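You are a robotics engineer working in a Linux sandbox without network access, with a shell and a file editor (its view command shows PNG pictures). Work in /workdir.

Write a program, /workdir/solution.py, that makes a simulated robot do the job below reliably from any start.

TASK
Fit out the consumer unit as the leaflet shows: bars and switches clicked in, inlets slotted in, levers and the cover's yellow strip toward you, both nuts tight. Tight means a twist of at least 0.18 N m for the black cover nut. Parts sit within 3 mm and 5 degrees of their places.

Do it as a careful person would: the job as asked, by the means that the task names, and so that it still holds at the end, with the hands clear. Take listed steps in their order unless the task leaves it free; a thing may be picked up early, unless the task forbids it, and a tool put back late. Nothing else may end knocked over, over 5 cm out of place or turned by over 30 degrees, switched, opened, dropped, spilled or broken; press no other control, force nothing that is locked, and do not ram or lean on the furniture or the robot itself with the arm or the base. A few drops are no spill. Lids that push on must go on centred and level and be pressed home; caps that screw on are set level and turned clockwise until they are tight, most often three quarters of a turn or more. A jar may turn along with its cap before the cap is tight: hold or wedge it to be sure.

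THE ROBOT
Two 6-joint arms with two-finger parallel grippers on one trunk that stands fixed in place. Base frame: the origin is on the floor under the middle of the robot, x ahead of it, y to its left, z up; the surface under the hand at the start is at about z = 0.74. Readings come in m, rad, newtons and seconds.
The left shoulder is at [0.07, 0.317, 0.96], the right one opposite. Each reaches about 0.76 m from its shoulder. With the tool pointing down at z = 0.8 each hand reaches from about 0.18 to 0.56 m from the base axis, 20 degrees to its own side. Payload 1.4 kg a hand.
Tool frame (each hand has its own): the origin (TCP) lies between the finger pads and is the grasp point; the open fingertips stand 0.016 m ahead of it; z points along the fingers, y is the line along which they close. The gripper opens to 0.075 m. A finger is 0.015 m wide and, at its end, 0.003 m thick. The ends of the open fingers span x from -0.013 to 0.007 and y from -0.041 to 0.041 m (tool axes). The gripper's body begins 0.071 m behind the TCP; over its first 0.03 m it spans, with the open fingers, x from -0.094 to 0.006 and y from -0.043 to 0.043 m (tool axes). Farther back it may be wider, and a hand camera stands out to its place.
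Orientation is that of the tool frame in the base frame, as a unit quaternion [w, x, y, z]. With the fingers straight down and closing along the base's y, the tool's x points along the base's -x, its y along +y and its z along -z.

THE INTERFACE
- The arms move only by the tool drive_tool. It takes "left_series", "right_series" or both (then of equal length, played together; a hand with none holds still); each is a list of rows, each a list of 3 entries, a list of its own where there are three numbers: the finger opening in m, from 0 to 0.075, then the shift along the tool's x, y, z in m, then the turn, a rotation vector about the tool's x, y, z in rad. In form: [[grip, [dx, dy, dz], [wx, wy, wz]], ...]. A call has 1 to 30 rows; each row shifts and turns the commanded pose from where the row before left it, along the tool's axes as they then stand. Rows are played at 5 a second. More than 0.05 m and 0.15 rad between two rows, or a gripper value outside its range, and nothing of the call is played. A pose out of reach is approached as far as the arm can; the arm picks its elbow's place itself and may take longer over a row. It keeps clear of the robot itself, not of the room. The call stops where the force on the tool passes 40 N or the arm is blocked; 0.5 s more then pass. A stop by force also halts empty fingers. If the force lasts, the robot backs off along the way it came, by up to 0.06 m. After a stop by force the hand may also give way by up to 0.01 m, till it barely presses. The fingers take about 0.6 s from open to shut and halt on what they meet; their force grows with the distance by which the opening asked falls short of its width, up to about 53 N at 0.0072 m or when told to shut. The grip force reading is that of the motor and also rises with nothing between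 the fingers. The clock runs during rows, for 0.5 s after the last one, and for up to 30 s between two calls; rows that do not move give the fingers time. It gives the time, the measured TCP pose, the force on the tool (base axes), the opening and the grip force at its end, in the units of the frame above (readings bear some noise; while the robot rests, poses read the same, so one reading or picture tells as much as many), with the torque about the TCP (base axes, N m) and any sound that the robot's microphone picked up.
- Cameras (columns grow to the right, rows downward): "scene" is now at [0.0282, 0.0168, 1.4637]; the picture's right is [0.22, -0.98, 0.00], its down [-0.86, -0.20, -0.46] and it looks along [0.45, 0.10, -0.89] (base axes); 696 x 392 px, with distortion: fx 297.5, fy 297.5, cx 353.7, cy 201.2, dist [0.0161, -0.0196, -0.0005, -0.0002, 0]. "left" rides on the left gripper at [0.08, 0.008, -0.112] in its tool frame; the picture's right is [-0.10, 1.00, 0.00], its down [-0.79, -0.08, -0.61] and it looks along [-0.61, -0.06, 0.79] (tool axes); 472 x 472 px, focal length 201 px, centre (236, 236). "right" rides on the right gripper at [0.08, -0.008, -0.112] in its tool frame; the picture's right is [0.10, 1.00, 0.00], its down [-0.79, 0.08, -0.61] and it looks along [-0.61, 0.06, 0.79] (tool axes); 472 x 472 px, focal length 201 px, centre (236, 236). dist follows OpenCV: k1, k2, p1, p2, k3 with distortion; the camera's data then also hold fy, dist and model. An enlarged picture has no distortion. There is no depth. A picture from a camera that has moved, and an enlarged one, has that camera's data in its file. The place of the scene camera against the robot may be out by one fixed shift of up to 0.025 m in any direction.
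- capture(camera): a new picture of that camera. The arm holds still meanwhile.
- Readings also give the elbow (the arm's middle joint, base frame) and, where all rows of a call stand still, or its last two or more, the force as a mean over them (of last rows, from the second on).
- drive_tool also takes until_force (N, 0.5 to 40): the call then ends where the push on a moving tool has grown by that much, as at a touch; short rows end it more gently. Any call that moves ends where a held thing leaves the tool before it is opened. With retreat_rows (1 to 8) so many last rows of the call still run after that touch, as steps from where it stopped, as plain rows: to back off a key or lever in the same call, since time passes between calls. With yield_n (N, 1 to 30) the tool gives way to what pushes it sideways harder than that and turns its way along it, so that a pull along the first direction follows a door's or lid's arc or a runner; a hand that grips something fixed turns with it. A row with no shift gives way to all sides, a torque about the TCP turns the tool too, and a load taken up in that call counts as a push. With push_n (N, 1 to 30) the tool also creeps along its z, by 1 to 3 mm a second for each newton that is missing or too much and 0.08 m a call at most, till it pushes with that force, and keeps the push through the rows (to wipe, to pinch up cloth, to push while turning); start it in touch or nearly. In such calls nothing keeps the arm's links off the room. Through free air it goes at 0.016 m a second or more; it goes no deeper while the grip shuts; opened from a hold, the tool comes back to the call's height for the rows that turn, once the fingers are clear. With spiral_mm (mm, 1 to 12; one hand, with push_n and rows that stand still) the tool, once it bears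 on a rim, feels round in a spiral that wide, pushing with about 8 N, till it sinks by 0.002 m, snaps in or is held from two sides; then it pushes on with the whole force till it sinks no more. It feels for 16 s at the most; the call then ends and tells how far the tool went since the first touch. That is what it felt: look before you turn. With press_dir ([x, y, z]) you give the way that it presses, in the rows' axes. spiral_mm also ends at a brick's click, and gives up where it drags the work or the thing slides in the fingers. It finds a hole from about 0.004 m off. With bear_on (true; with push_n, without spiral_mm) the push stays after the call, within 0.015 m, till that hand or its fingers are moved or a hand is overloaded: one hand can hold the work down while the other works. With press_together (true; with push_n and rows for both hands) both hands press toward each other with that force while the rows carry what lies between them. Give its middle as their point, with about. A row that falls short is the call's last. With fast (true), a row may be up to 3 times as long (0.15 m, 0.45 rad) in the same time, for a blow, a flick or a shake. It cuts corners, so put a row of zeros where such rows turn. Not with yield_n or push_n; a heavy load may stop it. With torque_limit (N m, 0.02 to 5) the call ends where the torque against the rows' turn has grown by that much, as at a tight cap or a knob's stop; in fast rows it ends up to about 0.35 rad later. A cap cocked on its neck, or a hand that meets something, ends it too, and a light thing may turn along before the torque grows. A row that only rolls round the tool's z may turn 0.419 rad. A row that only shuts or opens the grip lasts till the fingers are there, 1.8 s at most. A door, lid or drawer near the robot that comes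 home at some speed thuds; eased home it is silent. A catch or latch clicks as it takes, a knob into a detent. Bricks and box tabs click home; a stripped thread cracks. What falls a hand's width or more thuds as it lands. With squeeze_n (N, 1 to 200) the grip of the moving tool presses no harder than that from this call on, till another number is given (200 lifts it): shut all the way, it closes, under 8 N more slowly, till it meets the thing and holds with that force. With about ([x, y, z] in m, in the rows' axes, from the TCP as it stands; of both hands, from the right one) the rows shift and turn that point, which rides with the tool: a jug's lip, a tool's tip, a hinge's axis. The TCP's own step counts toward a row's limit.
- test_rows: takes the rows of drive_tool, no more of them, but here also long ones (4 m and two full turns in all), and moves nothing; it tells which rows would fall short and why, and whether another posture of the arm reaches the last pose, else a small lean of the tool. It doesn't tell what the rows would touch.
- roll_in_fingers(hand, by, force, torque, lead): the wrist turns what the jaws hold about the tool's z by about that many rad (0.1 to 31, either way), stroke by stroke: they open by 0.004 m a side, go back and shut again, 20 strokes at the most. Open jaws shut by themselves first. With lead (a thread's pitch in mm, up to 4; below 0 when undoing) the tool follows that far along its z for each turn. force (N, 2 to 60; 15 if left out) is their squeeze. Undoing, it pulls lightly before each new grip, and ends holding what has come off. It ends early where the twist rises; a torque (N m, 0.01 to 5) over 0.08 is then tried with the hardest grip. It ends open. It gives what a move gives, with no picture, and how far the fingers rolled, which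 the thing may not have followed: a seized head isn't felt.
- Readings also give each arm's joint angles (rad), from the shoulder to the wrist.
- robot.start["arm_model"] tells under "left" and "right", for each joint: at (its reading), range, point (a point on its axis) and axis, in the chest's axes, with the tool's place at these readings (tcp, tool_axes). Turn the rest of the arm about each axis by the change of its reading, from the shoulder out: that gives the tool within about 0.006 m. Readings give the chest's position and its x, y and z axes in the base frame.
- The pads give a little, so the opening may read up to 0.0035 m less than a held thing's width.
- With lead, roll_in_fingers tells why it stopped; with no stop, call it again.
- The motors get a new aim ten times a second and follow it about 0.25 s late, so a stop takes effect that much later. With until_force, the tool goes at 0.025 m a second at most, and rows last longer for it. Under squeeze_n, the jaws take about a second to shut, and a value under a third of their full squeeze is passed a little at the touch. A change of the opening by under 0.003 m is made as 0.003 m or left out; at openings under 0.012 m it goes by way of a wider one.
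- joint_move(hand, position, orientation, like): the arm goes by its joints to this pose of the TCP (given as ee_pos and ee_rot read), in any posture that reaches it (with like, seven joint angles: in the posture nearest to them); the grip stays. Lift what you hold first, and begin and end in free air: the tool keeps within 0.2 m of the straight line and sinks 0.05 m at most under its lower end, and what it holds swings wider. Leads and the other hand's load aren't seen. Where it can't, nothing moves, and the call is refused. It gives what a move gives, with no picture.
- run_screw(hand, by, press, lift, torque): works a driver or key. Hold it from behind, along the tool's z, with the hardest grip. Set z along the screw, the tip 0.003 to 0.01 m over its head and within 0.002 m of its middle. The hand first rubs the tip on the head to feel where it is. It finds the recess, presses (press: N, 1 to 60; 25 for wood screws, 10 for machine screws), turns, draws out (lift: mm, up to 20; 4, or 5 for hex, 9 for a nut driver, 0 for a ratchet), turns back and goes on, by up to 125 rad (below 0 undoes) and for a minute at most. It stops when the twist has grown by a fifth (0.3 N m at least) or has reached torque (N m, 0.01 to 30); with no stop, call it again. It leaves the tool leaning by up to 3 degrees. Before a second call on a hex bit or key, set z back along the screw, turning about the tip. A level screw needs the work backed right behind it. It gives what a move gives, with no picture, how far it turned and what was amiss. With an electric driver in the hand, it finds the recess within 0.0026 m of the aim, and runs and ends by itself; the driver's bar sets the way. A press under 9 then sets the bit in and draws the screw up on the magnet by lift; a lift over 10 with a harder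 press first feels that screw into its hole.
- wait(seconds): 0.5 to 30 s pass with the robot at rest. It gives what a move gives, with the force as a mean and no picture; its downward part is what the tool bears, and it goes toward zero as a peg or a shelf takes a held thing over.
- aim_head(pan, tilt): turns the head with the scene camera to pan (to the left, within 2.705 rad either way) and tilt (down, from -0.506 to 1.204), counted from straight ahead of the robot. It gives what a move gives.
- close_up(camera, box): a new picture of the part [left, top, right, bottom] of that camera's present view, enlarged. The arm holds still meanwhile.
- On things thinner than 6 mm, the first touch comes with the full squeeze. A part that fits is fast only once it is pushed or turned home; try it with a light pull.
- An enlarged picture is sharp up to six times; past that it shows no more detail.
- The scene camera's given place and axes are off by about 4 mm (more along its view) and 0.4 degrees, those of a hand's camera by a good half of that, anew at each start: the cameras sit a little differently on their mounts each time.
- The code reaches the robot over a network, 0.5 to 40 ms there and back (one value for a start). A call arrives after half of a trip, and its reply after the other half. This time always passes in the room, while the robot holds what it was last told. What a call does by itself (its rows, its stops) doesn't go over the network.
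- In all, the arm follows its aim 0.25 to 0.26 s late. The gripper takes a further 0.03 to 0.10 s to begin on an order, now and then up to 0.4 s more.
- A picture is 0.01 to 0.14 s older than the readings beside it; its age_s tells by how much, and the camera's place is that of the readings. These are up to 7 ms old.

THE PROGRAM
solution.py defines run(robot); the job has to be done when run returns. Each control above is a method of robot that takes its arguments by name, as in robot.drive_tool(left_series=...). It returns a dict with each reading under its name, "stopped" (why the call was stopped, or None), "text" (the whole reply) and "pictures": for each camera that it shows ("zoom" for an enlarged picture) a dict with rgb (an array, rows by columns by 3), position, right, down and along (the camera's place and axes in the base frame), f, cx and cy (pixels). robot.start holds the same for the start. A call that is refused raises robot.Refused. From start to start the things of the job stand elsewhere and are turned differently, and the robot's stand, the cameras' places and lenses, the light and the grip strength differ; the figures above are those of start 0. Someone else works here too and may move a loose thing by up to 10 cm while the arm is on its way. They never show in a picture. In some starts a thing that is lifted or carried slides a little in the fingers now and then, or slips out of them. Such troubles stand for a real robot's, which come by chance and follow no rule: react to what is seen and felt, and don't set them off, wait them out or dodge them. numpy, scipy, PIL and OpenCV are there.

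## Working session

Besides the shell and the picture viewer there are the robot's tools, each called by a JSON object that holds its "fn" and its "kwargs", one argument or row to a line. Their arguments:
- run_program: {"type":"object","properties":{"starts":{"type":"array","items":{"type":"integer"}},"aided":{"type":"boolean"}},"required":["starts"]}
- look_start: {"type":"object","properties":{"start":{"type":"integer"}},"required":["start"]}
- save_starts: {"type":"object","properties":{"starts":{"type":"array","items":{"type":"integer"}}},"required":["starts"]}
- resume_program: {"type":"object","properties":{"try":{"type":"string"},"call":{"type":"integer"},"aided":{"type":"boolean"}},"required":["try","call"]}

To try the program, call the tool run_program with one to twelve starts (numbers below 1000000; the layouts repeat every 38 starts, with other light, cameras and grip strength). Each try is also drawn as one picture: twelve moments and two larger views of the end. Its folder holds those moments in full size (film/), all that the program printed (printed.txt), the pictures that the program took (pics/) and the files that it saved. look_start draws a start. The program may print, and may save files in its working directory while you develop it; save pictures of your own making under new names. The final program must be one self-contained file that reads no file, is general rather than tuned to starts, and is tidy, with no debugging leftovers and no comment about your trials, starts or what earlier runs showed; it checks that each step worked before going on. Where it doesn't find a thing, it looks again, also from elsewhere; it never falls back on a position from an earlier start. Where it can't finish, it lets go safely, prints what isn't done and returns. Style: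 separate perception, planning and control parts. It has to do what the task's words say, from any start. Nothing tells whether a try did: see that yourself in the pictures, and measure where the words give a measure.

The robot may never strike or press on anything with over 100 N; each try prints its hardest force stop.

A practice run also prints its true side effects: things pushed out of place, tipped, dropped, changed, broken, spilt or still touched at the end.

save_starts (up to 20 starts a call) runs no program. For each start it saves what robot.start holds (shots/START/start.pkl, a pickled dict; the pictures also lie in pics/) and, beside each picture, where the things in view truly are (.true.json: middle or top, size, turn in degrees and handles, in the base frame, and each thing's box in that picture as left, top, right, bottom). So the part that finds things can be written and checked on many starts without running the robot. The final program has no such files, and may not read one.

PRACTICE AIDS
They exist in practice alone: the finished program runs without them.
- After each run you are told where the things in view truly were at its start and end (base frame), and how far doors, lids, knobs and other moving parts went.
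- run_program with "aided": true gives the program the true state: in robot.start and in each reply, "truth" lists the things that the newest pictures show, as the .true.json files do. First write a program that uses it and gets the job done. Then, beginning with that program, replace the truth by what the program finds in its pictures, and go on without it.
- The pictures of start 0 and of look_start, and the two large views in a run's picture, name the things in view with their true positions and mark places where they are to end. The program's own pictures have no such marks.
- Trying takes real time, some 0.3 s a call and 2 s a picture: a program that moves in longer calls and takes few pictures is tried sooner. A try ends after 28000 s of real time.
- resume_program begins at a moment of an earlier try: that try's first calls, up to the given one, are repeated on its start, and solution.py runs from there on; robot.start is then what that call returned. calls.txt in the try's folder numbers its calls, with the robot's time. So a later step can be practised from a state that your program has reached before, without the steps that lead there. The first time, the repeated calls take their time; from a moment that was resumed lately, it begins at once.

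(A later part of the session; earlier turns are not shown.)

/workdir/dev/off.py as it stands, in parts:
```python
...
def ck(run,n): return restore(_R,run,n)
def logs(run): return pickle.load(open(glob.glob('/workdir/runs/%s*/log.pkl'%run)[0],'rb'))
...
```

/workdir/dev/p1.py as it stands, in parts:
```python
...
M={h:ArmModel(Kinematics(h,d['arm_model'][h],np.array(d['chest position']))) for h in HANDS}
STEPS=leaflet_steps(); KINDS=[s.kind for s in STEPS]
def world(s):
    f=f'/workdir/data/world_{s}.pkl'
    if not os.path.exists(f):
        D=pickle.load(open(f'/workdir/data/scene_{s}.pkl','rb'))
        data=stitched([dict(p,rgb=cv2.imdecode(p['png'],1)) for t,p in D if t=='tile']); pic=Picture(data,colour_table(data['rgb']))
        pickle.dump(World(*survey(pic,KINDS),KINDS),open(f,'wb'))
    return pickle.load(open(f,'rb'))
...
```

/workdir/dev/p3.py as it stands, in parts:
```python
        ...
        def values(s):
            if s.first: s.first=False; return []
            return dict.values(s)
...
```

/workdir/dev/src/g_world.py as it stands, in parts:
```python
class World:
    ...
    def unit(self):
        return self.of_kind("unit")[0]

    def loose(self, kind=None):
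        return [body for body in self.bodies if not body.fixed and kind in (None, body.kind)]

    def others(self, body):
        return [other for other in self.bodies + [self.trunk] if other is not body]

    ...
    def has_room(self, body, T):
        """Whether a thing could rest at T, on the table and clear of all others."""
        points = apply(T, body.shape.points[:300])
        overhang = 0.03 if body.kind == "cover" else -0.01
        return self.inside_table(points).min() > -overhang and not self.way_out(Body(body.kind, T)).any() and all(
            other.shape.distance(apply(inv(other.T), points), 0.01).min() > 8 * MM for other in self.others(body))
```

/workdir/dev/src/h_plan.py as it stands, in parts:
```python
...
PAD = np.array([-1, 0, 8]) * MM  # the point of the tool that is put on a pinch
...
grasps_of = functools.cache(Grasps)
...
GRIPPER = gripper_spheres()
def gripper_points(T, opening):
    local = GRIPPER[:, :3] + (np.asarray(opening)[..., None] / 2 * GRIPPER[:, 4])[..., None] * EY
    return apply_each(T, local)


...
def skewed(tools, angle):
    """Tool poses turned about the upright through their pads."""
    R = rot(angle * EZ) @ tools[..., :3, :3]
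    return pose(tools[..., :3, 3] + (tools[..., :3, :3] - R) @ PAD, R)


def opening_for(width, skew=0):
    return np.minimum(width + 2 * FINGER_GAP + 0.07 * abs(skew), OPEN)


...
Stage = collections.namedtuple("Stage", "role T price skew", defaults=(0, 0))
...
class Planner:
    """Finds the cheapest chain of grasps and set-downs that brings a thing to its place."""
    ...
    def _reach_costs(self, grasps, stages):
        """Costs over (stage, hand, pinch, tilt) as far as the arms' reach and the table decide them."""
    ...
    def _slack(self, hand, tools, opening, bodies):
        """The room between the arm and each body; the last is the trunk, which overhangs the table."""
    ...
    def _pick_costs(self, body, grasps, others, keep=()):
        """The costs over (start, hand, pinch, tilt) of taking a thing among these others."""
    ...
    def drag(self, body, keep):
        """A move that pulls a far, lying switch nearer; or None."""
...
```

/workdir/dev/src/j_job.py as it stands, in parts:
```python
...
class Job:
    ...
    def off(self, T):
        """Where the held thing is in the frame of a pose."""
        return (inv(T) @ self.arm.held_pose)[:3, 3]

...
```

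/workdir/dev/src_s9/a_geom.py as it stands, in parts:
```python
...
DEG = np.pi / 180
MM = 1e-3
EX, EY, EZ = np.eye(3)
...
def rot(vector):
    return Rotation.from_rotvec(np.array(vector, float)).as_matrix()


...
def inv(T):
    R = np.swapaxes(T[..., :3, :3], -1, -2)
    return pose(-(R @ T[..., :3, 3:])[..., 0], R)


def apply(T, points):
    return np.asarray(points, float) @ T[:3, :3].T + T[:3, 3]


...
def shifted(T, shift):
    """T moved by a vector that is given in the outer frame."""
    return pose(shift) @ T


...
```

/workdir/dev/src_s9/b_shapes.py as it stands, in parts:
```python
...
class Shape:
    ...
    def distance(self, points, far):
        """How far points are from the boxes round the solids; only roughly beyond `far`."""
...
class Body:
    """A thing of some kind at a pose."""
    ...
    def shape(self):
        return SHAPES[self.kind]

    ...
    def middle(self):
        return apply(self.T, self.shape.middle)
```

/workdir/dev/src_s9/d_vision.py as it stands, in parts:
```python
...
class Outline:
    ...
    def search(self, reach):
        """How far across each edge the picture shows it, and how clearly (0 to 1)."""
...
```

```bash
cd /workdir/runs; for d in 03[0-9]_* 04*; do grep -B12 -m2 "found \[(" $d/log.txt | grep -E "\) call|found \[\(" | tail -3 | sed 's/  */ /g; s/array//g; s/np.float64//g' | cut -c1-110 | sed "s/^/$d /"; done | head -70
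```

```text
031_start13  582 found [('inlet', ([509.4, 2.3, 747.4]), ([0.0, 1.0, 0.0]), (0.94, (0.98)))] #104
031_start27  82 found [('neutral bar', ([196.9, 424.9, 746.5]), ([0.0, 1.0, 0.0]), (0.67, (0.67))), ('nut', ([194.0, 332.6
031_start46  504 found [('breaker', ([356.8, 63.0, 776.5]), ([0.0, 0.0, 1.0]), (0.87, (0.97)))] #86
031_start7  407 found [('cover', ([ 599.4, -329.4, 763.0]), ([0.0, 0.0, 1.0]), (0.8, (0.96)))] #51
033_start15  309 neutral bar (part 3) call 166 neutral bar [352.0 449.0 746.5] left 3.30 tilt 35 60.00 skew 0 lean 0
033_start15  331 found [('neutral bar', ([347.1, 444.3, 746.5]), ([0.0, 1.0, 0.0]), (0.84, (0.82)))] #46
033_start17 1451 nut (part 19) call 764 nut [ 267.4 -122.5 753.2] right 1.06 final tilt 5 24.00 skew 0 lean 0
033_start17 1488 found [('nut', ([ 268.2, -125.2, 752.4]), ([0.0, 1.0, 0.3]), (0.72, (0.77)))] #201
033_start18  508 found [('neutral bar', ([420.8, 41.4, 753.0]), ([0.0, 0.0, 1.0]), (0.8, (0.68)))] #92
033_start18 1379 found [('breaker', ([ 475.5, -140.1, 781.2]), ([0.0, 1.0, 0.0]), (0.63, (0.91)))] #250
033_start20  298 neutral bar (part 3) call 147 neutral bar [358.0 162.6 746.5] left 3.89 tilt 5 60.00 skew 0 lean 0
033_start20  324 found [('neutral bar', ([402.2, 173.3, 746.5]), ([0.0, 1.0, 0.0]), (0.9, (0.88)))] #42
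034_start24  26 found [('breaker', ([428.9, 218.6, 776.5]), ([0.0, 0.0, 1.0]), (0.92, (0.88)))] #2
034_start24  345 found [('neutral bar', ([313.6, -92.6, 746.5]), ([0.0, 1.0, 0.0]), (0.88, (0.77)))] #53
034_start28  27 found [('inlet', ([ 368.7, -186.0, 758.0]), ([0.0, 0.0, 1.0]), (0.9, (0.92)))] #2
034_start28  680 breaker (part 10) call 387 breaker [442.6 115.5 776.5] right 2.18 final tilt 35 44.20 skew 0 lean 0
034_start28  711 found [('breaker', ([408.9, 127.9, 776.5]), ([0.0, 0.0, 1.0]), (0.89, (0.96)))] #111
034_start37  239 found [('neutral bar', ([344.9, -32.6, 746.5]), ([0.0, 1.0, 0.0]), (0.88, (0.82)))] #35
034_start57  219 found [('earth bar', ([294.1, 44.9, 753.0]), ([0.0, 0.0, 1.0]), (0.87, (0.53)))] #35
034_start57  219 earth bar (part 1) call 123 earth bar [294.1 44.9 753.0] right 1.21 final tilt 0 13.00 skew 0 lean 0
034_start57  239 found [('earth bar', ([294.2, 44.9, 753.0]), ([0.0, 0.0, 1.0]), (0.87, (0.52)))] #37
034_start83 1005 leakage switch (part 13) call 562 leakage switch [338.8 91.1 757.9] right 3.49 tilt 50 44.20 skew 0 lean 
034_start83 1033 found [('leakage switch', ([338.8, 90.7, 757.9]), ([1.0, 0.0, 0.0]), (0.9, (0.93)))] #152
035_start2  95 found [('main switch', ([681.4, 310.6, 757.9]), ([1.0, 0.0, 0.0]), (0.93, (0.92))), ('leakage switch', ([8
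035_start53  95 found [('main switch', ([758.9, 348.4, 757.9]), ([1.0, 0.0, 0.0]), (0.93, (0.97))), ('breaker', ([579.2, 1
035_start53  128 found [('main switch', ([758.4, 348.2, 757.9]), ([-1.0, -0.0, 0.0]), (0.93, (0.98))), ('breaker', ([523.8
037_start25  25 found [('breaker', ([371.4, 148.9, 776.5]), ([0.0, 0.0, 1.0]), (0.9, (0.97)))] #2
037_start25  86 earth bar (part 1) call 42 earth bar [341.0 91.7 746.5] right 4.38 set down tilt 20 26.00 skew 0 lean 0
037_start25  134 found [('inlet', ([299.4, 6.4, 747.4]), ([0.0, 1.0, 0.0]), (0.89, (0.95)))] #17
037_start26  78 earth bar (part 1) call 42 earth bar [328.9 23.7 746.5] right 3.91 set down tilt 5 60.00 skew -0 lean 0
037_start26  103 found [('nut', ([361.4, -39.0, 753.2]), ([0.0, 0.0, 1.0]), (0.86, (0.78)))] #13
037_start29  660 found [('leakage switch', ([620.5, 188.5, 757.9]), ([1.0, 0.0, 0.0]), (0.92, (0.88)))] #101
037_start29 1292 cover (part 17) call 770 cover [ 416.0 -467.1 763.0] right 1.26 final tilt 5 52.80 skew -0 lean 0
037_start29 1316 found [('cover', ([ 469.3, -423.0, 763.0]), ([0.0, 0.0, 1.0]), (0.87, (0.98)))] #200
037_start78  140 neutral bar (part 2) call 83 neutral bar [362.5 119.4 746.5] left 3.42 set down tilt 45 60.00 skew -0 lea
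037_start78  168 found [('neutral bar', ([361.2, 117.7, 746.5]), ([0.0, 1.0, 0.0]), (0.89, (0.84)))] #25
037_start94  282 neutral bar (part 3) call 165 neutral bar [388.9 284.9 746.5] left 4.06 set down tilt 15 60.00 skew -0 le
037_start94  317 found [('neutral bar', ([385.2, 284.6, 746.5]), ([0.0, 1.0, 0.0]), (0.85, (0.88)))] #48
038_start94 1161 found [('breaker', ([ 574.0, -242.5, 748.9]), ([-1.0, 0.0, 0.0]), (0.68, (0.94)))] #69
038_start94 1277 found [('breaker', ([ 573.8, -242.8, 748.9]), ([-1.0, 0.0, 0.0]), (0.66, (0.95)))] #103
039_start132  795 leakage switch (part 13) call 582 leakage switch [652.3 385.3 757.9] left 5.57 set down tilt 35 44.00 ske
039_start132  817 found [('leakage switch', ([679.8, 340.4, 757.9]), ([1.0, 0.0, 0.0]), (0.92, (0.96)))] #161
039_start159  636 leakage switch (part 13) call 475 leakage switch [325.3 164.8 757.9] right 3.30 set down tilt 50 44.20 sk
039_start159  660 found [('leakage switch', ([325.3, 164.4, 757.9]), ([1.0, 0.0, 0.0]), (0.91, (0.96)))] #129
039_start22  68 earth bar (part 1) call 41 breaker [407.2 278.0 776.5] left 1.02 set down tilt 0 44.20 skew -0 lean 0
039_start22  91 found [('breaker', ([422.3, 277.7, 776.5]), ([0.0, 0.0, 1.0]), (0.78, (0.81)))] #13
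039_start31  778 found [('breaker', ([426.7, 331.9, 776.5]), ([0.0, 0.0, 1.0]), (0.89, (0.88)))] #152
039_start31  890 leakage switch (part 13) call 644 leakage switch [400.6 434.4 757.9] left 3.19 set down tilt 40 44.20 ske
039_start31  912 found [('leakage switch', ([399.0, 438.3, 757.9]), ([1.0, 0.0, 0.0]), (0.93, (0.95)))] #173
039_start34  71 found [('leakage switch', ([213.6, 408.0, 757.9]), ([-1.0, -0.0, 0.0]), (0.63, (0.74)))] #15
039_start35  214 found [('earth bar', ([297.9, 3.2, 753.0]), ([0.0, 0.0, 1.0]), (0.76, (0.51)))] #40
039_start36  22 found [('inlet', ([ 417.6, -244.2, 758.0]), ([0.0, 0.0, 1.0]), (0.83, (0.92)))] #2
039_start36  212 neutral bar (part 3) call 148 neutral bar [507.2 433.6 746.5] left 3.69 set down tilt 5 60.00 skew -0 lea
039_start36  237 found [('neutral bar', ([505.4, 434.2, 746.5]), ([0.0, 1.0, 0.0]), (0.82, (0.87)))] #43
040_start116  837 leakage switch (part 13) call 514 leakage switch [835.7 262.1 757.9] left 6.02 drag tilt 56 23.20 skew 0 
040_start116  866 found [('leakage switch', ([763.8, 305.6, 757.9]), ([1.0, 0.0, 0.0]), (0.91, (0.97)))] #140
040_start170  549 found [('main switch', ([543.8, 480.1, 757.9]), ([1.0, 0.0, 0.0]), (0.92, (0.94)))] #95
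040_start170  732 breaker (part 10) call 459 breaker [374.9 136.1 776.5] right 3.60 final tilt 35 44.20 skew 0 lean 11
040_start170  756 found [('breaker', ([386.9, 91.8, 748.9]), ([-1.0, 0.0, 0.0]), (0.94, (0.96)))] #125
040_start60  855 breaker (part 12) call 509 breaker [484.3 290.8 776.5] left 1.46 final tilt 15 44.20 skew 0 lean 0
040_start60  879 found [('breaker', ([487.3, 328.5, 748.9]), ([-1.0, 0.0, 0.0]), (0.95, (0.96))), ('nut', ([268.0, -46.4, 
040_start84  338 found [('nut', ([604.4, 153.4, 753.2]), ([0.0, 0.0, 1.0]), (0.92, (0.83)))] #54
040_start84  339 inlet (part 4) call 208 inlet [ 366.4 -350.7 758.0] right 1.95 final tilt 35 44.00 skew 0 lean 0
040_start84  356 found [('nut', ([604.4, 153.3, 753.2]), ([0.0, 0.0, 1.0]), (0.91, (0.85)))] #56
040_start88  494 main switch (part 8) call 296 main switch [685.5 449.3 757.9] left 4.78 set down tilt 40 44.00 skew 0 lea
040_start88  526 found [('main switch', ([697.7, 450.9, 757.9]), ([1.0, 0.0, 0.0]), (0.94, (0.93)))] #89
040_start91  21 found [('breaker', ([394.0, 137.9, 776.5]), ([0.0, 0.0, 1.0]), (0.88, (0.97)))] #2
040_start91  238 neutral bar (part 3) call 134 neutral bar [592.9 289.7 746.5] left 4.30 set down tilt 35 60.00 skew 0 lea
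040_start91  266 found [('neutral bar', ([659.1, 278.7, 746.5]), ([0.0, 1.0, 0.0]), (0.85, (0.89)))] #39
041_start112  818 leakage switch (part 9) call 408 leakage switch [277.1 10.7 776.5] right 1.22 final tilt 15 44.20 skew 0 
```

```bash
cd /workdir/dev; cat p1.py; cat src/i_arm.py | sed -n 1,140p
```

```text
exec(open('/workdir/dev/off.py').read())
d=pickle.load(open('/workdir/shots/0/start.pkl','rb'))
M={h:ArmModel(Kinematics(h,d['arm_model'][h],np.array(d['chest position']))) for h in HANDS}
STEPS=leaflet_steps(); KINDS=[s.kind for s in STEPS]
def world(s):
    f=f'/workdir/data/world_{s}.pkl'
    if not os.path.exists(f):
        D=pickle.load(open(f'/workdir/data/scene_{s}.pkl','rb'))
        data=stitched([dict(p,rgb=cv2.imdecode(p['png'],1)) for t,p in D if t=='tile']); pic=Picture(data,colour_table(data['rgb']))
        pickle.dump(World(*survey(pic,KINDS),KINDS),open(f,'wb'))
    return pickle.load(open(f,'rb'))
def sim(W,M=M):
    for m in M.values(): m.values[:2]=W.trunk.T[:2,3]
    J=Job.__new__(Job); J.world=W; J.planner=Planner(W,M); out=[]
    for k,st in enumerate(STEPS):
        o=' %d:'%(k+1)
        for _ in range(8):
            try: b,m=J.choose(st)
            except Trouble as t:
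                o+='**%s%s'%(str(t)[:30],[b.middle[:2].round(2).tolist() for b in W.loose(st.kind)])
                if W.loose(st.kind): b=max(W.loose(st.kind),key=lambda b:b.middle[0]); b.T=W.unit.T@st.place; b.fixed=True
                break
            b.T=W.unit.T@st.place if (m.aim=='mount') else m.target; b.fixed=(m.aim=='mount'); sk=round(abs(m.skew)/DEG); o+='<%d>'%sk*(sk>3)
            o+=m.hand[0].upper()+'%d'%round(np.arccos(min(1,-m.place[2,2]))/DEG)+'^%d'%round(np.arccos(min(1,m.target[2,2]))/DEG)*int(m.target[2,2]<.9999)+'x'*int(abs((inv(m.target)@m.place)[0,1])>.9 and b.kind!='nut')+'/%.1f'%m.cost if (m.aim=='mount') else (m.hand[0] if m.aim!='drag' else '~')+('(%s)'%b.kind[:2])*(b.kind!=st.kind)
            if (m.aim=='mount'): break
        out.append(o)
    return ''.join(out)
if __name__=='__main__':
  for s in map(int,sys.argv[1:]):
    W=world(s); t0=time.time(); o=sim(W); print(s,W.unit.T[:2,3]/MM,'%.0fs'%(time.time()-t0),o,flush=True)


# ======================================================================================
# Control: one arm
# ======================================================================================


class Trouble(Exception):
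    """A step did not work as planned."""


class Lag:
    """Learns how far the command has to lead each joint.

    A Kalman filter holds six values each for: a plain offset, friction, friction that grows with
    the load, and sag under the load; its last value is the weight of the held thing.
    """
    SPREAD = np.r_[[0.002] * 6, [0.003] * 6, [0.03] * 6, [0.03] * 6, 0]
    JITTER = np.diag([0.55 * MM] * 3 + [0.002] * 3)  # of the tool's command

    def __init__(self, kinematics):
        self.kinematics = kinematics
        self.values = np.r_[[0] * 6, 0.006, 0.007, 0.007, 0.009, 0.009, 0.007, [0.05] * 6, [0] * 7]
        self.covariance = np.diag(self.SPREAD ** 2)

    def _terms(self, q, lead, centre):
        load = self.kinematics.weight_torques(q) / self.kinematics.STIFFNESS
        return np.column_stack([np.eye(6), np.diag(lead), np.diag(lead * np.abs(load)), np.diag(load),
                                self.kinematics.give(q, centre)[:, 2]])

    def predict(self, q, lead, centre):
        return self._terms(q, lead, centre) @ self.values

    def learn(self, q, lead, centre, lag, sliding_joints):
        H = self._terms(q, lead, centre)[sliding_joints]
        jitter = np.linalg.solve(self.kinematics.jacobian(q), self.JITTER)[sliding_joints]
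        spread = H @ self.covariance @ H.T + jitter @ jitter.T + 0.0015 ** 2 * np.eye(len(H))
        surprise = lag[sliding_joints] - H @ self.values
        gain = np.linalg.solve(spread, H @ self.covariance).T / max(1, surprise @ np.linalg.solve(spread, surprise) / 25)
        self.values += gain @ surprise
        self.covariance += np.diag(0.003 * self.SPREAD ** 2) - gain @ H @ self.covariance

    def restart(self, which, value, spread):
        """Sets some of the values anew."""
        self.values[which], self.covariance[which], self.covariance[:, which] = value, 0, 0
        self.covariance[which, which] = spread ** 2


class Arm:
    """Drives one arm to true poses in spite of its friction, and keeps track of what it holds."""
    ROW_SHIFT, ROW_TURN = 0.04, 0.13
    CLEAR_VIEW = (88, 0, 384, 296)  # the part of the hand camera's view above the gripper's body

    def __init__(self, robot, hand):
        self.robot, self.hand, start = robot, hand, robot.start
        self.kinematics = Kinematics(hand, start["arm_model"][hand], np.array(start["chest position"]))
        self.model, self.lag = ArmModel(self.kinematics), Lag(self.kinematics)
        self.q, self.play = self.kinematics.from_reading(start[hand + "_joint angles"]), np.zeros(6)
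        self.snaps, self.pops, self.slipped = 0, 0, False
        self.note(start)
        self.mount = inv(self.read_pose) @ camera_pose(start["pictures"][hand])
        self.command, self.sent, self.grip = self.q, self.read_pose, OPEN
        self.colours, self.adrift = None, True
        self.held, self.hold = None, np.eye(4)

    def note(self, reply):
        q = self.kinematics.from_reading(reply[self.hand + "_joint angles"])
        self.model.moved(q - self.q)
        self.q, self.reply = q, reply
        heard = str(reply.get("heard"))
        self.snaps += heard.count("snap") + heard.count("click")
        self.pops += heard.count("pop")
        self.opening = reply[self.hand + "_gripper_width"]
        self.force = np.array(reply[self.hand + "_wrist_force"])
        rotation = Rotation.from_quat(np.roll(reply[self.hand + "_ee_rot"], -1))
        self.read_pose = pose(reply[self.hand + "_ee_pos"], rotation.as_matrix())

    @property
    def pose(self):
        return self.model.tool(self.q, self.play)

    @property
    def held_pose(self):
        return self.pose @ self.hold

    def take(self, body):
        """Notes that the hand now holds this body, or nothing."""
        self.held, self.hold = body, inv(self.pose) @ body.T if body else np.eye(4)
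        self.slipped = False
        weight = WEIGHTS[body.kind] if body else 0
        self.lag.restart([-1], weight, 0.3 * weight)

    def jump(self, q):
        """Goes to these joint angles by the robot's own way; only for free air."""
        T = self.kinematics.forward(q)
        quaternion = np.roll(Rotation.from_matrix(T[:3, :3]).as_quat(), 1)
        self.play = np.clip(self.play + (q - self.q) / ArmModel.HALF_PLAY, -1, 1)
        self.note(self.robot.joint_move(hand=self.hand, position=T[:3, 3].tolist(), orientation=quaternion.tolist()))
        self.command, self.sent, self.adrift = np.array(q), T, False
        self.lag.restart(range(6), 0, 0.001)

    def lose_command(self):
        """Notes that the robot has set its command by itself, near the pose that it reads."""
        self.command, self.sent, self.adrift = self.q, self.kinematics.forward(self.q), True
        self.lag.restart(range(6), 0, 0.015)

    def send(self, commands, **options):
        """Plays commanded joint angles as rows of the tool; rows count to four decimals."""
        rows = []
        for T in self.kinematics.forward(commands):
            count = int(max(np.divide(gap(self.sent, T), (0.049, 0.148)))) + 1
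            for part in between(self.sent, T, np.arange(1, count + 1) / count):
                step = inv(self.sent) @ part
                twist = np.r_[step[:3, 3], rotvec(step)].round(4)
                twist *= np.abs(twist).max() > 1.5e-4
                self.sent = self.sent @ pose(twist[:3], rot(twist[3:]))
                rows.append([float(self.grip), twist[:3].tolist(), twist[3:].tolist()])
        self.command = commands[-1]
        for first in range(0, len(rows), 30):
            self.note(self.robot.drive_tool(**{self.hand + "_series": rows[first:first + 30]}, **options))
            if self.reply["stopped"] or "out of reach" in self.reply["text"] and len(commands) > 1:
                self.lose_command()
                self.slipped |= "left the tool" in self.reply["text"]
                raise Trouble("the %s arm fell short: %s" % (self.hand, self.reply["stopped"] or "out of reach"))

    def follow(self, way, speed=1.0, touching=False, **options):
        """Brings the joints' readings along a way, easing in and out and leading them by their friction."""
        way = np.vstack([self.q, way])
        poses = self.kinematics.forward(way)
        lengths = [max(np.divide(gap(a, b), (self.ROW_SHIFT, self.ROW_TURN))) for a, b in zip(poses, poses[1:])]
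        along = np.cumsum([0] + lengths)
        count = int(along[-1] / speed + min(4, along[-1])) + 3
        pace = np.minimum(np.minimum((np.arange(count) + 0.5) / 3, ((count - np.arange(count)) / 6) ** 2), 1)
        stops = along[-1] * np.cumsum(np.r_[0, pace]) / pace.sum()
        rows = np.column_stack([np.interp(stops, along, joint) for joint in way.T])
        if not touching and self.kinematics.bend(rows[-1]) < 0.8:
            rows = self._with_run_up(rows)
        centre = apply(self.hold, self.held.shape.middle) if self.held else PAD
        middle, full = (self.lag.predict(self.q, np.full(6, lead), centre) for lead in (0, 1))
        lead, commands = np.clip((self.command - self.q - middle) / (full - middle), -0.5, 0.5), []
```

```bash
cd /workdir/dev; cat > p4.py <<'EOF'
# Monte-Carlo: the target is moved by 3..10 cm; can it still be taken or dragged?  p4.py N [kindregex] ; failures go to /tmp/p4.pkl
__name__='x'; exec(open('/workdir/dev/p1.py').read())
import re,copy
N=int(sys.argv[1]); pat=sys.argv[2] if len(sys.argv)>2 else '.'
def cases(N,pat,layouts=range(38)):
    for s in layouts:
        W0=world(s)
        for i,b0 in enumerate(W0.bodies):
            if b0.fixed or not re.search(pat,b0.kind): continue
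            r=np.random.default_rng([s,i])
            k=max(j for j,st in enumerate(STEPS) if st.kind==b0.kind)
            for n in range(N):
                W=copy.copy(W0); later={st.kind for st in STEPS[k+1:]}
                b=Body(b0.kind,b0.T); mounted=[Body(st.kind,W0.unit.T@st.place) for st in STEPS[:k]]
                for m in mounted: m.fixed=True
                rest=[o for o in W0.bodies if o.fixed or (o.kind in later and o is not b0)]
                if b.kind=='leakage switch':
                    br=[o for o in rest if o.kind=='breaker']; rest=[o for o in rest if o not in br[:3]]
                W.bodies=rest+mounted+[b]
                for _ in range(30):
                    T=shifted(b0.T,rot(r.uniform(0,7)*EZ)@EX*r.uniform(.03,.1))
                    if W.has_room(b,T): b.T=T; yield s,k,W,b; break
if 1:
    tot=collections.Counter(); bad=[]
    for s,k,W,b in cases(N,pat):
        for m in M.values(): m.values[:2]=W.trunk.T[:2,3]
        P=Planner(W,M); tot[b.kind]+=1
        if not np.isfinite(P._pick_costs(b,grasps_of(b.kind),W.others(b)).min()) and not P.drag(b,()):
            d=min(np.linalg.norm((m.kinematics.root-b.middle)[:2]) for m in M.values())
            bad.append((s,k,W,b)); print(s,b.kind,b.middle[:2]/MM,'d %.0f'%(d/MM),'in unit frame',apply(inv(W.unit.T),b.middle)[:2]/MM,flush=True)
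    print({k:(sum(x[3].kind==k for x in bad),n) for k,n in tot.items()})
    pickle.dump(bad,open('/tmp/p4.pkl','wb'))
EOF
ls ../data/world_* | wc -l; time timeout 570 python3 p4.py 2 | tail -70
```

```text
38
2 leakage switch [877.5 211.9] d 822 in unit frame [-297.1  304.0]
4 nut [633.7 116.7] d 602 in unit frame [-85.9 121.4]
15 nut [783.1  60.4] d 762 in unit frame [-119.5  247.4]
20 nut [743.4 122.0] d 706 in unit frame [-188.7  198.8]
20 nut [686.9  76.8] d 665 in unit frame [-141.0  144.4]
21 cover [ 568.4 -388.1] d 516 in unit frame [332.3 100.5]
28 leakage switch [800.8 262.9] d 742 in unit frame [-362.8  279.3]
31 nut [780.3 371.0] d 724 in unit frame [-387.6  307.1]
32 main switch [807.9 155.6] d 762 in unit frame [-355.0  238.3]
32 main switch [805.3 202.9] d 752 in unit frame [-400.2  224.5]
36 leakage switch [816.1 218.5] d 760 in unit frame [-347.1  291.1]
37 leakage switch [817.8 325.8] d 758 in unit frame [-402.7  305.4]
{'cover': (1, 76), 'leakage switch': (4, 152), 'earth bar': (0, 74), 'breaker': (0, 456), 'neutral bar': (0, 152), 'inlet': (0, 302), 'nut': (5, 152), 'main switch': (2, 74)}Traceback (most recent call last):
  File "/workdir/dev/p4.py", line 32, in <module>
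    pickle.dump(bad,open('/tmp/p4.pkl','wb'))
    ~~~~~~~~~~~^^^^^^^^^^^^^^^^^^^^^^^^^^^^^^
_pickle.PicklingError: Can't pickle <class 'x.World'>: import of module 'x' failed

real	3m7.751s
user	3m7.136s
sys	0m0.580s
```

```bash
cd /workdir/dev; sed -n 140,290p src/i_arm.py; cat > /tmp/a.py <<'EOF'
exec(open('/workdir/dev/off.py').read())
L=logs('042_start59'); print(type(L),len(L)); 
for e in L[548:562]:
    print(str(e)[:100])
EOF
python3 /tmp/a.py; sed -n 548,562p ../runs/042_start59/calls.txt | cut -c1-150
```

```text
        lead, commands = np.clip((self.command - self.q - middle) / (full - middle), -0.5, 0.5), []
        for before, after in zip(rows, rows[1:]):
            lead = np.clip(lead + (after - before) / 0.0015, -1, 1)
            self.play = np.clip(self.play + (after - before) / ArmModel.HALF_PLAY, -1, 1)
            commands.append(after + self.lag.predict(after, lead, centre))
        self.send(commands, **options)
        moved = ((self.q - rows[[0, -4]]) * lead).max(0) > 0.006
        self.play = np.clip(self.play - (rows[-1] - self.q) / ArmModel.HALF_PLAY * ~moved, -1, 1)
        log("follow", self.hand, rows[0], rows[-1], self.q, self.command, lead, len(commands), touching, self.held and self.held.kind, self.lag.values.copy())
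        if not touching:
            self.lag.learn(self.q, lead, centre, self.command - self.q, moved & (np.abs(lead) == 1))

    def _with_run_up(self, rows):
        """Lets a nearly straight arm end by stretching; else its friction would take a side by chance."""
        bend = self.kinematics.bend(rows[-1])
        fold = (np.sqrt(bend ** 2 + 0.035) - bend) * np.array([0, -0.5, 1, -0.5, 0, 0])
        rows = np.vstack([rows, rows[-1], rows[-1]])
        rows[-5:] += np.outer((0.6, 1, 0.5, 0.15, 0), fold)
        return rows

    def joints_for(self, T):
        """The readings at which the tool gets to T from here, with the play taken up on the way."""
        change = self.model.joints(T, self.play) - self.q
        q = self.model.joints(T, np.where(np.abs(change) > 0.001, np.sign(change), self.play))
        return np.clip(q, self.kinematics.low + 0.02, self.kinematics.high - 0.02)

    def move(self, *poses, speed=0.3, **options):
        """Brings the tool through these poses in straight lines."""
        way = []
        for A, B in zip((self.pose,) + poses, poses):
            count = int(max(np.divide(gap(A, B), (0.015, 0.2)))) + 1
            way += [self.joints_for(step) for step in between(A, B, np.arange(1, count + 1) / count)]
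        self.follow(way, speed, **options)

    def twist(self, poses, torque):
        """Turns a gripped thing through these poses; tells whether it has stopped the hand or thrown it off."""
        try:
            self.move(*poses, speed=1.1, touching=True, torque_limit=torque)
        except Trouble:
            if not any(word in str(self.reply["stopped"]) for word in ("torque", "left the tool")):
                raise
            return True
        return False

    def push(self, force, point=PAD):
        """Adds a force at a point of the tool to what the tool bears on."""
        self.send(np.linspace(self.command, self.command + self.kinematics.give(self.q, point) @ force, 3)[1:])

    def set_grip(self, opening, **options):
        self.grip = min(opening, OPEN)
        for _ in range(2):
            with contextlib.suppress(Trouble):
                return self.send([self.command], **options)

    def fingers(self):
        T = self.pose
        return [Body("finger " + name, T @ pose(side * self.opening / 2 * EY)) for name, side in zip("-+", SIDES)]

    def picture(self, wide=False):
        if wide:
            data = self.robot.capture(camera=self.hand)["pictures"][self.hand]
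            data = dict(data, rgb=data["rgb"][:self.CLEAR_VIEW[3]])
        else:
            data = self.robot.close_up(camera=self.hand, box=list(self.CLEAR_VIEW))["pictures"]["zoom"]
        if self.colours is None:
            self.colours = colour_table(data["rgb"])
        return Picture(data, self.colours, self.pose @ self.mount)

    def find_own_fingers(self):
        """Corrects where the camera sits on the gripper."""
        picture = self.picture(wide=True)
        fit = Fit([picture], self.fingers(), [Freedom([picture], picture.T[:3, 3], 3 * MM)], (), (12, 6, 3, 3), 400)
        say("mount", self.hand, ((inv(self.pose) @ picture.T - self.mount)[:3, 3] / MM), fit.support())
        if fit.support()[0] > 0.5:
            self.mount = inv(self.pose) @ picture.T

    def look(self, world, target=None, wide=False):
        """Measures the tool, what it holds and a loose target; gives the picture's fit."""
        picture, start = self.picture(wide), self.pose
        seen = [body for body in world.bodies if body.kind != "leaflet"
                and np.linalg.norm(body.middle - start[:3, 3]) < body.shape.radius + (0.5 if wide else 0.3)
                and picture.holds(picture.project(apply(body.T, body.shape.points))).sum() > 30] or [world.unit]
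        rest = [body for body in world.others(None) if body not in seen]
        held, before = [self.held] * bool(self.held), [body.T for body in seen]
        for attempt in range(3):
            root = self.model.doubt(self.q, self.play, attempt)
            picture.T, fingers = start @ self.mount, self.fingers()
            own = Freedom([picture] + fingers + held, start[:3, 3], basis=root)
            freedoms = [own] + [sliding(body, 2 * MM, min(2 * DEG, 2 * MM / body.shape.radius)) for body in seen if not body.fixed]
            for body in held:
                body.T = start @ self.hold
                freedoms.append(gripped(body, start, picture))
            if np.linalg.norm(root[:3]) > 4 * MM:
                align_roughly(picture, own, world, fingers + held)
            fit = Fit([picture], seen + held, freedoms, fingers + rest, (12, 6, 3))
            share, count = fit.support(*seen)
            fit.picture, fit.good, fit.bad = picture, share > 0.5, share <= 0.5 and count > 150
            for body, T in zip(seen, before):
                body.T = body.T if body is target and fit.good else T
            if fit.good:
                log("look", self.hand, self.q, self.play, start, picture.T @ inv(self.mount), root, np.linalg.inv(fit.information)[:6, :6], self.held and self.held.kind, self.force)
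                self.model.learn(self.q, self.play, picture.T @ inv(self.mount), np.linalg.inv(fit.information)[:6, :6], attempt)
            if fit.good or count < 40:
                break
        if self.held:
            self._follow_held(fit, fingers + seen)
        show(self, fit, start, attempt)
        if not fit.good:
            picture.T = start @ self.mount
        return fit

    def choose_hold(self, holds):
        """Finds out in which of these ways the held thing lies in the fingers."""
        picture, tool = self.picture(), self.pose
        refit(picture, self.held, self.fingers(), tool @ holds, lambda: gripped(self.held, tool, picture))
        self.hold = inv(tool) @ self.held.T

    def _follow_held(self, fit, others):
        """Notes how the held thing now lies in the fingers; it is searched for if it seems to have slid."""
        body, tool = self.held, fit.picture.T @ inv(self.mount)
        hold, support = inv(tool) @ body.T, fit.support(body)[0]
        slid = np.linalg.norm(apply(hold @ inv(self.hold), PAD) - PAD) > 2.5 * MM
        if support > 0.45:
            self.hold = hold
        if slid or support < 0.6:
            better = refit_held(fit.picture, body, others, tool)
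            say("  refit", support, better, slid, err(self.hold, inv(tool) @ body.T))
            if better > max(0.55, support + (0.03 if slid else 0.15)):
                self.hold = inv(tool) @ body.T


class Head:
    """The scene camera, aimed at the table once and for all."""

    def __init__(self, robot, pan):
        self.robot, self.colours = robot, None
        robot.aim_head(pan=pan, tilt=1.05)
        whole = Picture(robot.capture(camera="scene")["pictures"]["scene"], None)
        self.T, self.width = whole.T, whole.size[0]
        self.band = np.clip(whole.project([(0.9, 0, TABLE_Z + 0.07), (0.125, 0, TABLE_Z)])[:, 1], 0, whole.size[1])

    def picture(self, across=4, down=3):
        """The table, put together from so many enlarged parts."""
        rows = np.linspace(*self.band, down + 1).astype(int).tolist()
        columns = np.linspace(0, self.width, across + 1).astype(int).tolist()
        data = stitched([self.robot.close_up(camera="scene", box=[left, top, right, bottom])["pictures"]["zoom"]
                         for top, bottom in zip(rows, rows[1:]) for left, right in zip(columns, columns[1:])])
        if self.colours is None:
            self.colours = colour_table(data["rgb"])
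        return Picture(data, self.colours, self.T)
<class 'list'> 360
548 833.4 s close_up
549 838.4 s drive_tool
550 838.4 s close_up
551 838.5 s close_up
552 838.5 s close_up
553 840.9 s drive_tool
554 840.9 s close_up
555 842.1 s drive_tool
556 847.6 s drive_tool
557 848.5 s drive_tool
558 850.8 s drive_tool
559 857.4 s drive_tool
560 858.9 s drive_tool
561 858.9 s close_up
562 858.9 s close_up
```

```bash
cd /workdir/dev; cat devlib.py; tail -5 ../runs/042_start59/calls.txt; cat > /tmp/a.py <<'EOF'
exec(open('/workdir/dev/off.py').read())
L=logs('042_start59')
for e in L[-7:]:
    if e[1]=='follow': print(e[:9])
    else: print(e[:2])
EOF
python3 /tmp/a.py | cut -c1-400
```

```text
import time, pickle, os, traceback
cv2.setNumThreads(1); np.seterr(invalid="ignore")
np.set_printoptions(precision=1,suppress=True,linewidth=200,floatmode='fixed')
_LOG=[]; _F=open('log.txt','w'); _T0=time.time(); _N=[0]
os.makedirs('v',exist_ok=True)
def log(*a): _LOG.append(a)
def say(*a):
    print('%4.0f'%(time.time()-_T0),*[('%.2f'%x if isinstance(x,(float,np.floating)) else '(%.2f,%d)'%x if isinstance(x,tuple) and len(x)==2 and isinstance(x[1],int) else x) for x in a],file=_F,flush=True)
def keep(pic,outline=None):
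    _N[0]+=1; s=2 if pic.rgb.shape[1]<800 else 1
    im=cv2.resize(np.ascontiguousarray(pic.rgb[:,:,::-1]),None,fx=s,fy=s,interpolation=cv2.INTER_CUBIC)
    if outline is not None and len(outline.pixels):
        off,cl=outline.search(3)
        for (u,v),o,c in zip(outline.pixels,off,cl):
            cv2.circle(im,(int(((u+.5)*s-.5)*16),int(((v+.5)*s-.5)*16)),18,(0,255,0) if abs(o)<1.2 and c>0.3 else ((0,255,255) if c>0.3 else (0,0,255)),-1,cv2.LINE_AA,4)
    cv2.imwrite('v/%03d.jpg'%_N[0],im,[1,80]); return '#%d'%_N[0]
def show(arm,fit,start,rough):
    T=arm.pose
    say('  look',keep(fit.picture,fit.outlines[0]),arm.hand[0],fit.support(),'R'*int(rough),'corr',(T[:3,3]-start[:3,3])/MM,'%.1f'%(gap(T,start)[1]/DEG),*(['held',fit.support(arm.held)] if arm.held else []))
def finish(): pickle.dump(_LOG,open('log.pkl','wb'))
class Spy:
    STD=('stops so far','clock','left_','right_','chest','head pan','left joints allow','right joints allow')
    def __init__(s,r): s.r=r; s.start=r.start; s.Refused=r.Refused; s.n=0
    def __getattr__(s,name):
        def call(**k):
            s.n+=1; rep=getattr(s.r,name)(**k)
            if name not in ('capture','close_up','test_rows') or 'heard' in rep['text']:
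                odd=[l for l in rep['text'].split('\n') if not l.startswith(s.STD)]
                if odd: say('   !!',s.n,name,' | '.join(odd)[:600],[k for k in rep if not k.startswith(s.STD+('text','stopped','pictures'))])
            return rep
        return call
def err(A,B): D=inv(A)@B; return np.r_[D[:3,3]/MM,rotvec(D)/DEG]
import gzip
class _P(pickle.Pickler):
    def persistent_id(s,o):
        if isinstance(o,Spy): return 'robot'
        if isinstance(o,type) and globals().get(o.__name__) is o: return o.__name__
def checkpoint(job,tag,*extra):
    os.makedirs('ck',exist_ok=True)
    with gzip.open('ck/%d.pkl'%job.robot.n,'wb',1) as f: _P(f).dump((job,)+extra)
    say('  CK',job.robot.n,tag)
    import ctypes; ctypes.CDLL('libc.so.6').malloc_trim(0)
def restore(robot,run,n):
    import glob
    spy=Spy(robot); spy.n=n
    class U(pickle.Unpickler):
        def persistent_load(s,i): return spy if i=='robot' else globals()[i]
    return U(gzip.open(glob.glob('/workdir/runs/%s*/ck/%d.pkl'%(run,n))[0])).load()
_TR=collections.Counter()
def count_trouble(step):
    _TR[id(step)]+=1
    if _TR[id(step)]>=4: raise KeyError('too many troubles')
592 862.9 s close_up
593 862.9 s close_up
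594 862.9 s close_up
595 862.9 s close_up
596 862.9 s close_up
('follow', 'left')
('look', 'left')
('follow', 'left')
('look', 'left')
('follow', 'left')
('follow', 'left')
('follow', 'left')
```

```bash
cd /workdir/runs; for d in 03[3-9]_* 04*; do awk -v d=$d '/\) call/{c=$0} / at \[/{a=$0} / opening /{print d, c, "|", a, "|", $0}' $d/log.txt | sed 's/  */ /g; s/\[ /[/g; s/(part [0-9]*) call//' | cut -c1-210; done
```

```text
033_start18 372 neutral bar  198 neutral bar [353.4 29.3 753.0] right 1.37 final tilt 0 13.00 skew 0 lean 0 | 385 at [-0.8 0.1 -0.1 0.1 -0.0 0.2] | 386 opening 0.00
034_start24 1016 leakage switch  585 leakage switch [738.4 317.0 757.9] left 7.72 tilt 55 44.00 skew -33 lean 0 | 1032 at [-1.5 2.3 2.6 -0.0 0.2 -0.3] | 1034 opening 47.70
034_start24 1078 leakage switch  637 leakage switch [708.7 316.1 757.9] left 6.06 tilt 55 44.00 skew -11 lean 0 | 1089 at [4.5 1.0 1.7 0.0 0.1 0.5] | 1092 opening 46.20
034_start24 1111 leakage switch  664 leakage switch [675.7 313.1 757.9] left 4.65 tilt 55 44.00 skew -11 lean 0 | 1121 at [3.4 2.0 0.6 -0.4 0.2 0.3] | 1124 opening 46.50
037_start29 1292 cover  770 cover [416.0 -467.1 763.0] right 1.26 final tilt 5 52.80 skew -0 lean 0 | 1299 at [3.2 -23.5 -1.3 -0.0 0.1 0.5] | 1302 opening 2.70
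039_start22 602 main switch  409 main switch [616.7 232.7 757.9] left 4.55 set down tilt 35 44.00 skew 11 lean 0 | 608 at [-0.3 0.1 -0.3 -0.0 0.0 -0.2] | 609 opening 46.30
039_start22 622 main switch  431 main switch [617.4 233.4 757.9] left 5.15 set down tilt 35 44.00 skew 11 lean 0 | 629 at [0.1 -0.4 -0.9 0.0 0.1 -0.2] | 631 opening 46.30
039_start22 642 main switch  454 main switch [617.5 233.1 757.9] left 5.75 set down tilt 35 44.00 skew 11 lean 0 | 650 at [1.5 -0.6 0.4 0.1 0.2 0.1] | 652 opening 46.30
039_start22 663 main switch  478 main switch [617.2 233.1 757.9] left 6.35 set down tilt 35 44.00 skew 11 lean 0 | 671 at [-1.3 -0.6 0.0 -0.0 -0.2 -0.3] | 673 opening 46.50
039_start35 167 earth bar  113 earth bar [310.0 -61.4 753.0] left 1.15 final tilt 0 13.00 skew 0 lean 0 | 181 at [-0.8 0.8 -0.1 0.1 -0.3 0.1] | 181 opening 0.00
039_start36 751 leakage switch  572 leakage switch [634.5 5.0 757.9] right 5.88 set down tilt 55 44.00 skew 11 lean 0 | 766 at [-3.5 -1.3 -1.4 0.5 -0.3 -0.6] | 768 opening 46.20
039_start36 783 leakage switch  600 leakage switch [634.8 4.9 757.9] right 6.97 set down tilt 45 44.00 skew 16 lean 0 | 794 at [2.1 3.5 2.3 -0.6 0.0 0.1] | 797 opening 48.20
039_start36 838 leakage switch  654 leakage switch [635.9 4.9 757.9] right 8.27 set down tilt 55 44.00 skew 16 lean 0 | 849 at [-0.8 -0.9 0.6 0.0 -0.2 0.0] | 851 opening 48.20
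040_start74 340 neutral bar  192 neutral bar [339.8 -15.9 753.0] right 1.13 final tilt 0 13.00 skew 0 lean 0 | 354 at [0.6 1.6 0.9 -0.3 0.5 0.0] | 356 opening 0.00
040_start91 238 neutral bar  134 neutral bar [592.9 289.7 746.5] left 4.30 set down tilt 35 60.00 skew 0 lean 0 | 252 at [2.1 1.3 -0.1 -0.3 0.3 0.3] | 253 opening 0.00
042_start55 338 neutral bar  165 neutral bar [280.6 61.3 753.0] right 1.27 final tilt 10 13.00 skew 0 lean 0 | 356 at [1.9 -2.0 1.3 0.5 0.2 0.4] | 358 opening 0.00
042_start58 98 earth bar  43 earth bar [668.3 429.9 746.5] left 4.68 set down tilt 35 60.00 skew 0 lean 0 | 109 at [0.0 0.6 -1.3 -0.1 0.1 -0.1] | 111 opening 0.00
042_start59 1104 leakage switch  548 leakage switch [651.5 98.7 757.9] left 3.55 set down tilt 55 44.20 skew 11 lean 0 | 1113 at [2.0 -2.0 -1.2 0.3 0.2 -0.1] | 1120 opening 51.10
```

```bash
cd /workdir/dev; cat > /tmp/a.py <<'EOF'
exec(open('/workdir/dev/off.py').read())
for n in (548,596):
    job,step=ck('042_start59',n)[:2]; P=job.planner; W=job.world; b=W.loose(step.kind)[0]
    g=grasps_of(b.kind); o=W.others(b)
    S=[Stage('start',b.T,0,k*DEG) for k in np.arange(-33,34,5.5)]
    c=P._reach_costs(g,S)
    for k,s in enumerate(S):
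        op=np.isfinite(c[k,0]); 
        if not op.any(): continue
        tools=skewed(s.T@g.T[op],s.skew); bs=[b]+o
        gaps=P._slack('left',tools,opening_for(g.width[op],s.skew),bs)
        if abs(s.skew)<1e-3: gaps[:,0]=1
        i=gaps.min(1).argmax()
        print(n,'%.0f'%(s.skew/DEG),op.sum(),(gaps.min(1)>MM).sum(),'best %.1f'%(gaps[i].min()/MM),bs[gaps[i].argmin()].kind,np.argwhere(op)[i])
    print('switch-unit gap',min(x.shape.distance(apply(inv(x.T)@b.T,b.shape.points),0.02).min() for x in o)/MM)
job,step=ck('042_start59',min(int(f[:-4]) for f in os.listdir('/workdir/runs/042_start59/ck')))[:2]; P=job.planner; W=job.world
for b in W.loose('leakage switch'):
    fx=[x for x in W.others(None) if x.fixed]; r=[]
    for st in job.steps[:12]:
        r.append(P._pick_costs(b,grasps_of(b.kind),fx,fx).min()); fx=[Body(st.kind,W.unit.T@st.place)]+fx
    print(b.middle/MM,np.array(r)*10)
EOF
python3 /tmp/a.py | cut -c1-200
```

```text
548 -33 20 0 best -10.5 leakage switch [11 46]
548 -28 23 0 best -7.6 leakage switch [11 46]
548 -22 22 0 best -4.8 leakage switch [11 44]
548 -16 24 0 best -1.5 leakage switch [11 44]
548 -11 26 2 best 1.4 unit [11 43]
548 -6 26 0 best 0.3 unit [11 48]
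548 0 26 0 best -1.2 unit [ 9 45]
548 6 26 0 best -1.0 unit [ 9 46]
548 11 26 0 best -0.5 leakage switch [ 9 44]
548 16 26 0 best -1.5 leakage switch [11 44]
548 22 26 0 best -4.8 leakage switch [11 44]
548 28 26 0 best -7.6 leakage switch [11 46]
548 33 26 0 best -9.9 leakage switch [11 48]
switch-unit gap 2.0502042353462415
596 -33 21 0 best -10.5 leakage switch [11 46]
596 -28 21 0 best -7.6 leakage switch [11 46]
596 -22 24 0 best -4.8 leakage switch [11 44]
596 -16 23 0 best -1.5 leakage switch [11 44]
596 -11 25 0 best -0.5 leakage switch [ 9 44]
596 -6 26 0 best 0.5 unit [ 9 43]
596 0 26 0 best -0.2 unit [ 9 43]
596 6 26 0 best 0.9 unit [11 47]
596 11 26 0 best -0.1 unit [11 43]
596 16 26 0 best -1.6 leakage switch [11 45]
596 22 26 0 best -4.8 leakage switch [11 44]
596 28 26 0 best -7.6 leakage switch [11 46]
596 33 26 0 best -9.9 leakage switch [11 48]
switch-unit gap -0.3378183470278129
[651.5  98.7 757.9] [11.2 11.2 11.2 11.2 11.2 11.2 11.2 11.2 11.2 11.2 11.2 11.2]
[668.6 292.7 776.5] [1.7 1.7 1.7 1.7 1.7 1.7 1.7 1.7 1.7 1.7 1.7 1.7]
```

```bash
cd /workdir/dev; cat > /tmp/a.py <<'EOF'
exec(open('/workdir/dev/off.py').read())
job,step=ck('042_start59',548)[:2]; P=job.planner; W=job.world; b=W.loose(step.kind)[0]
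g=grasps_of(b.kind); print([(k,np.round((g.T[k,0,:3,3]+g.T[k,0,:3,:3]@PAD)/MM,1)) for k in (7,9,11)])
for sk,p,t in ((-11,11,43),(-11,11,44),(0,9,45),(0,11,45),(0,11,47),(11,11,45)):
    tool=skewed(b.T@g.T[p,t],sk*DEG); ops=np.linspace(opening_for(.0442,sk*DEG),.0442,8)
    print(sk,p,t,np.arccos(-tool[2,2])/DEG,P._slack('left',np.array([tool]*8),ops,[W.unit,W.trunk])[:,0]/MM)
    pts=gripper_points(tool[None],ops[:1])[0]; loc=apply(inv(W.unit.T),pts); d=W.unit.shape.distance(loc,0.03)-GRIPPER[:,3]; i=d.argmin(); print('   ',GRIPPER[i]/MM,loc[i]/MM)
print(apply(inv(W.unit.T)@b.T,np.array([(17.85,22.1,66),(17.85,-22.1,66),(17.85,-22.1,44),(17.85,-41,44)])*MM)/MM)
EOF
python3 /tmp/a.py | cut -c1-200
```

```text
[(7, array([ 7.0,  0.0, 59.0])), (9, array([ 9.5,  0.0, 59.0])), (11, array([ 9.5,  0.0, 62.0]))]
-11 11 43 54.999999999999986 [ 1.4 -0.0 -1.3 -1.6 -2.0 -2.8 -1.4 -0.0]
    [    4.6    -1.9    10.0     1.9 -1000.0] [-148.6   82.2   21.6]
-11 11 44 50.0 [ 1.1 -0.3 -1.3 -1.4 -2.5 -2.3 -0.9 -0.4]
    [    4.6    -1.9    10.0     1.9 -1000.0] [-148.9   81.9   21.8]
0 9 45 45.00000000000002 [-1.2 -1.2 -1.2 -1.2 -1.2 -1.2 -1.2 -1.0]
    [    4.6    -1.9    10.0     1.9 -1000.0] [-149.5   92.9   22.0]
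0 11 45 45.00000000000002 [-2.6 -3.0 -2.8 -2.4 -2.0 -1.6 -1.2 -0.8]
    [    5.1    -1.4    14.6     1.4 -1000.0] [-149.9   93.0   18.4]
0 11 47 35.00000000000003 [-1.4 -1.6 -2.0 -2.4 -2.8 -2.2 -1.5 -0.7]
    [    0.4    -1.4    14.6     1.4 -1000.0] [-148.9   95.1   21.2]
11 11 45 45.000000000000014 [-1.2 -1.2 -1.2 -1.2 -1.1 -0.7 -0.3  0.1]
    [    4.6    -1.9    10.0     1.9 -1000.0] [-141.8   93.4   22.0]
[[-197.6  113.3   35.7]
 [-158.6   92.6   35.7]
 [-148.3  112.1   35.7]
 [-131.6  103.2   35.7]]
```

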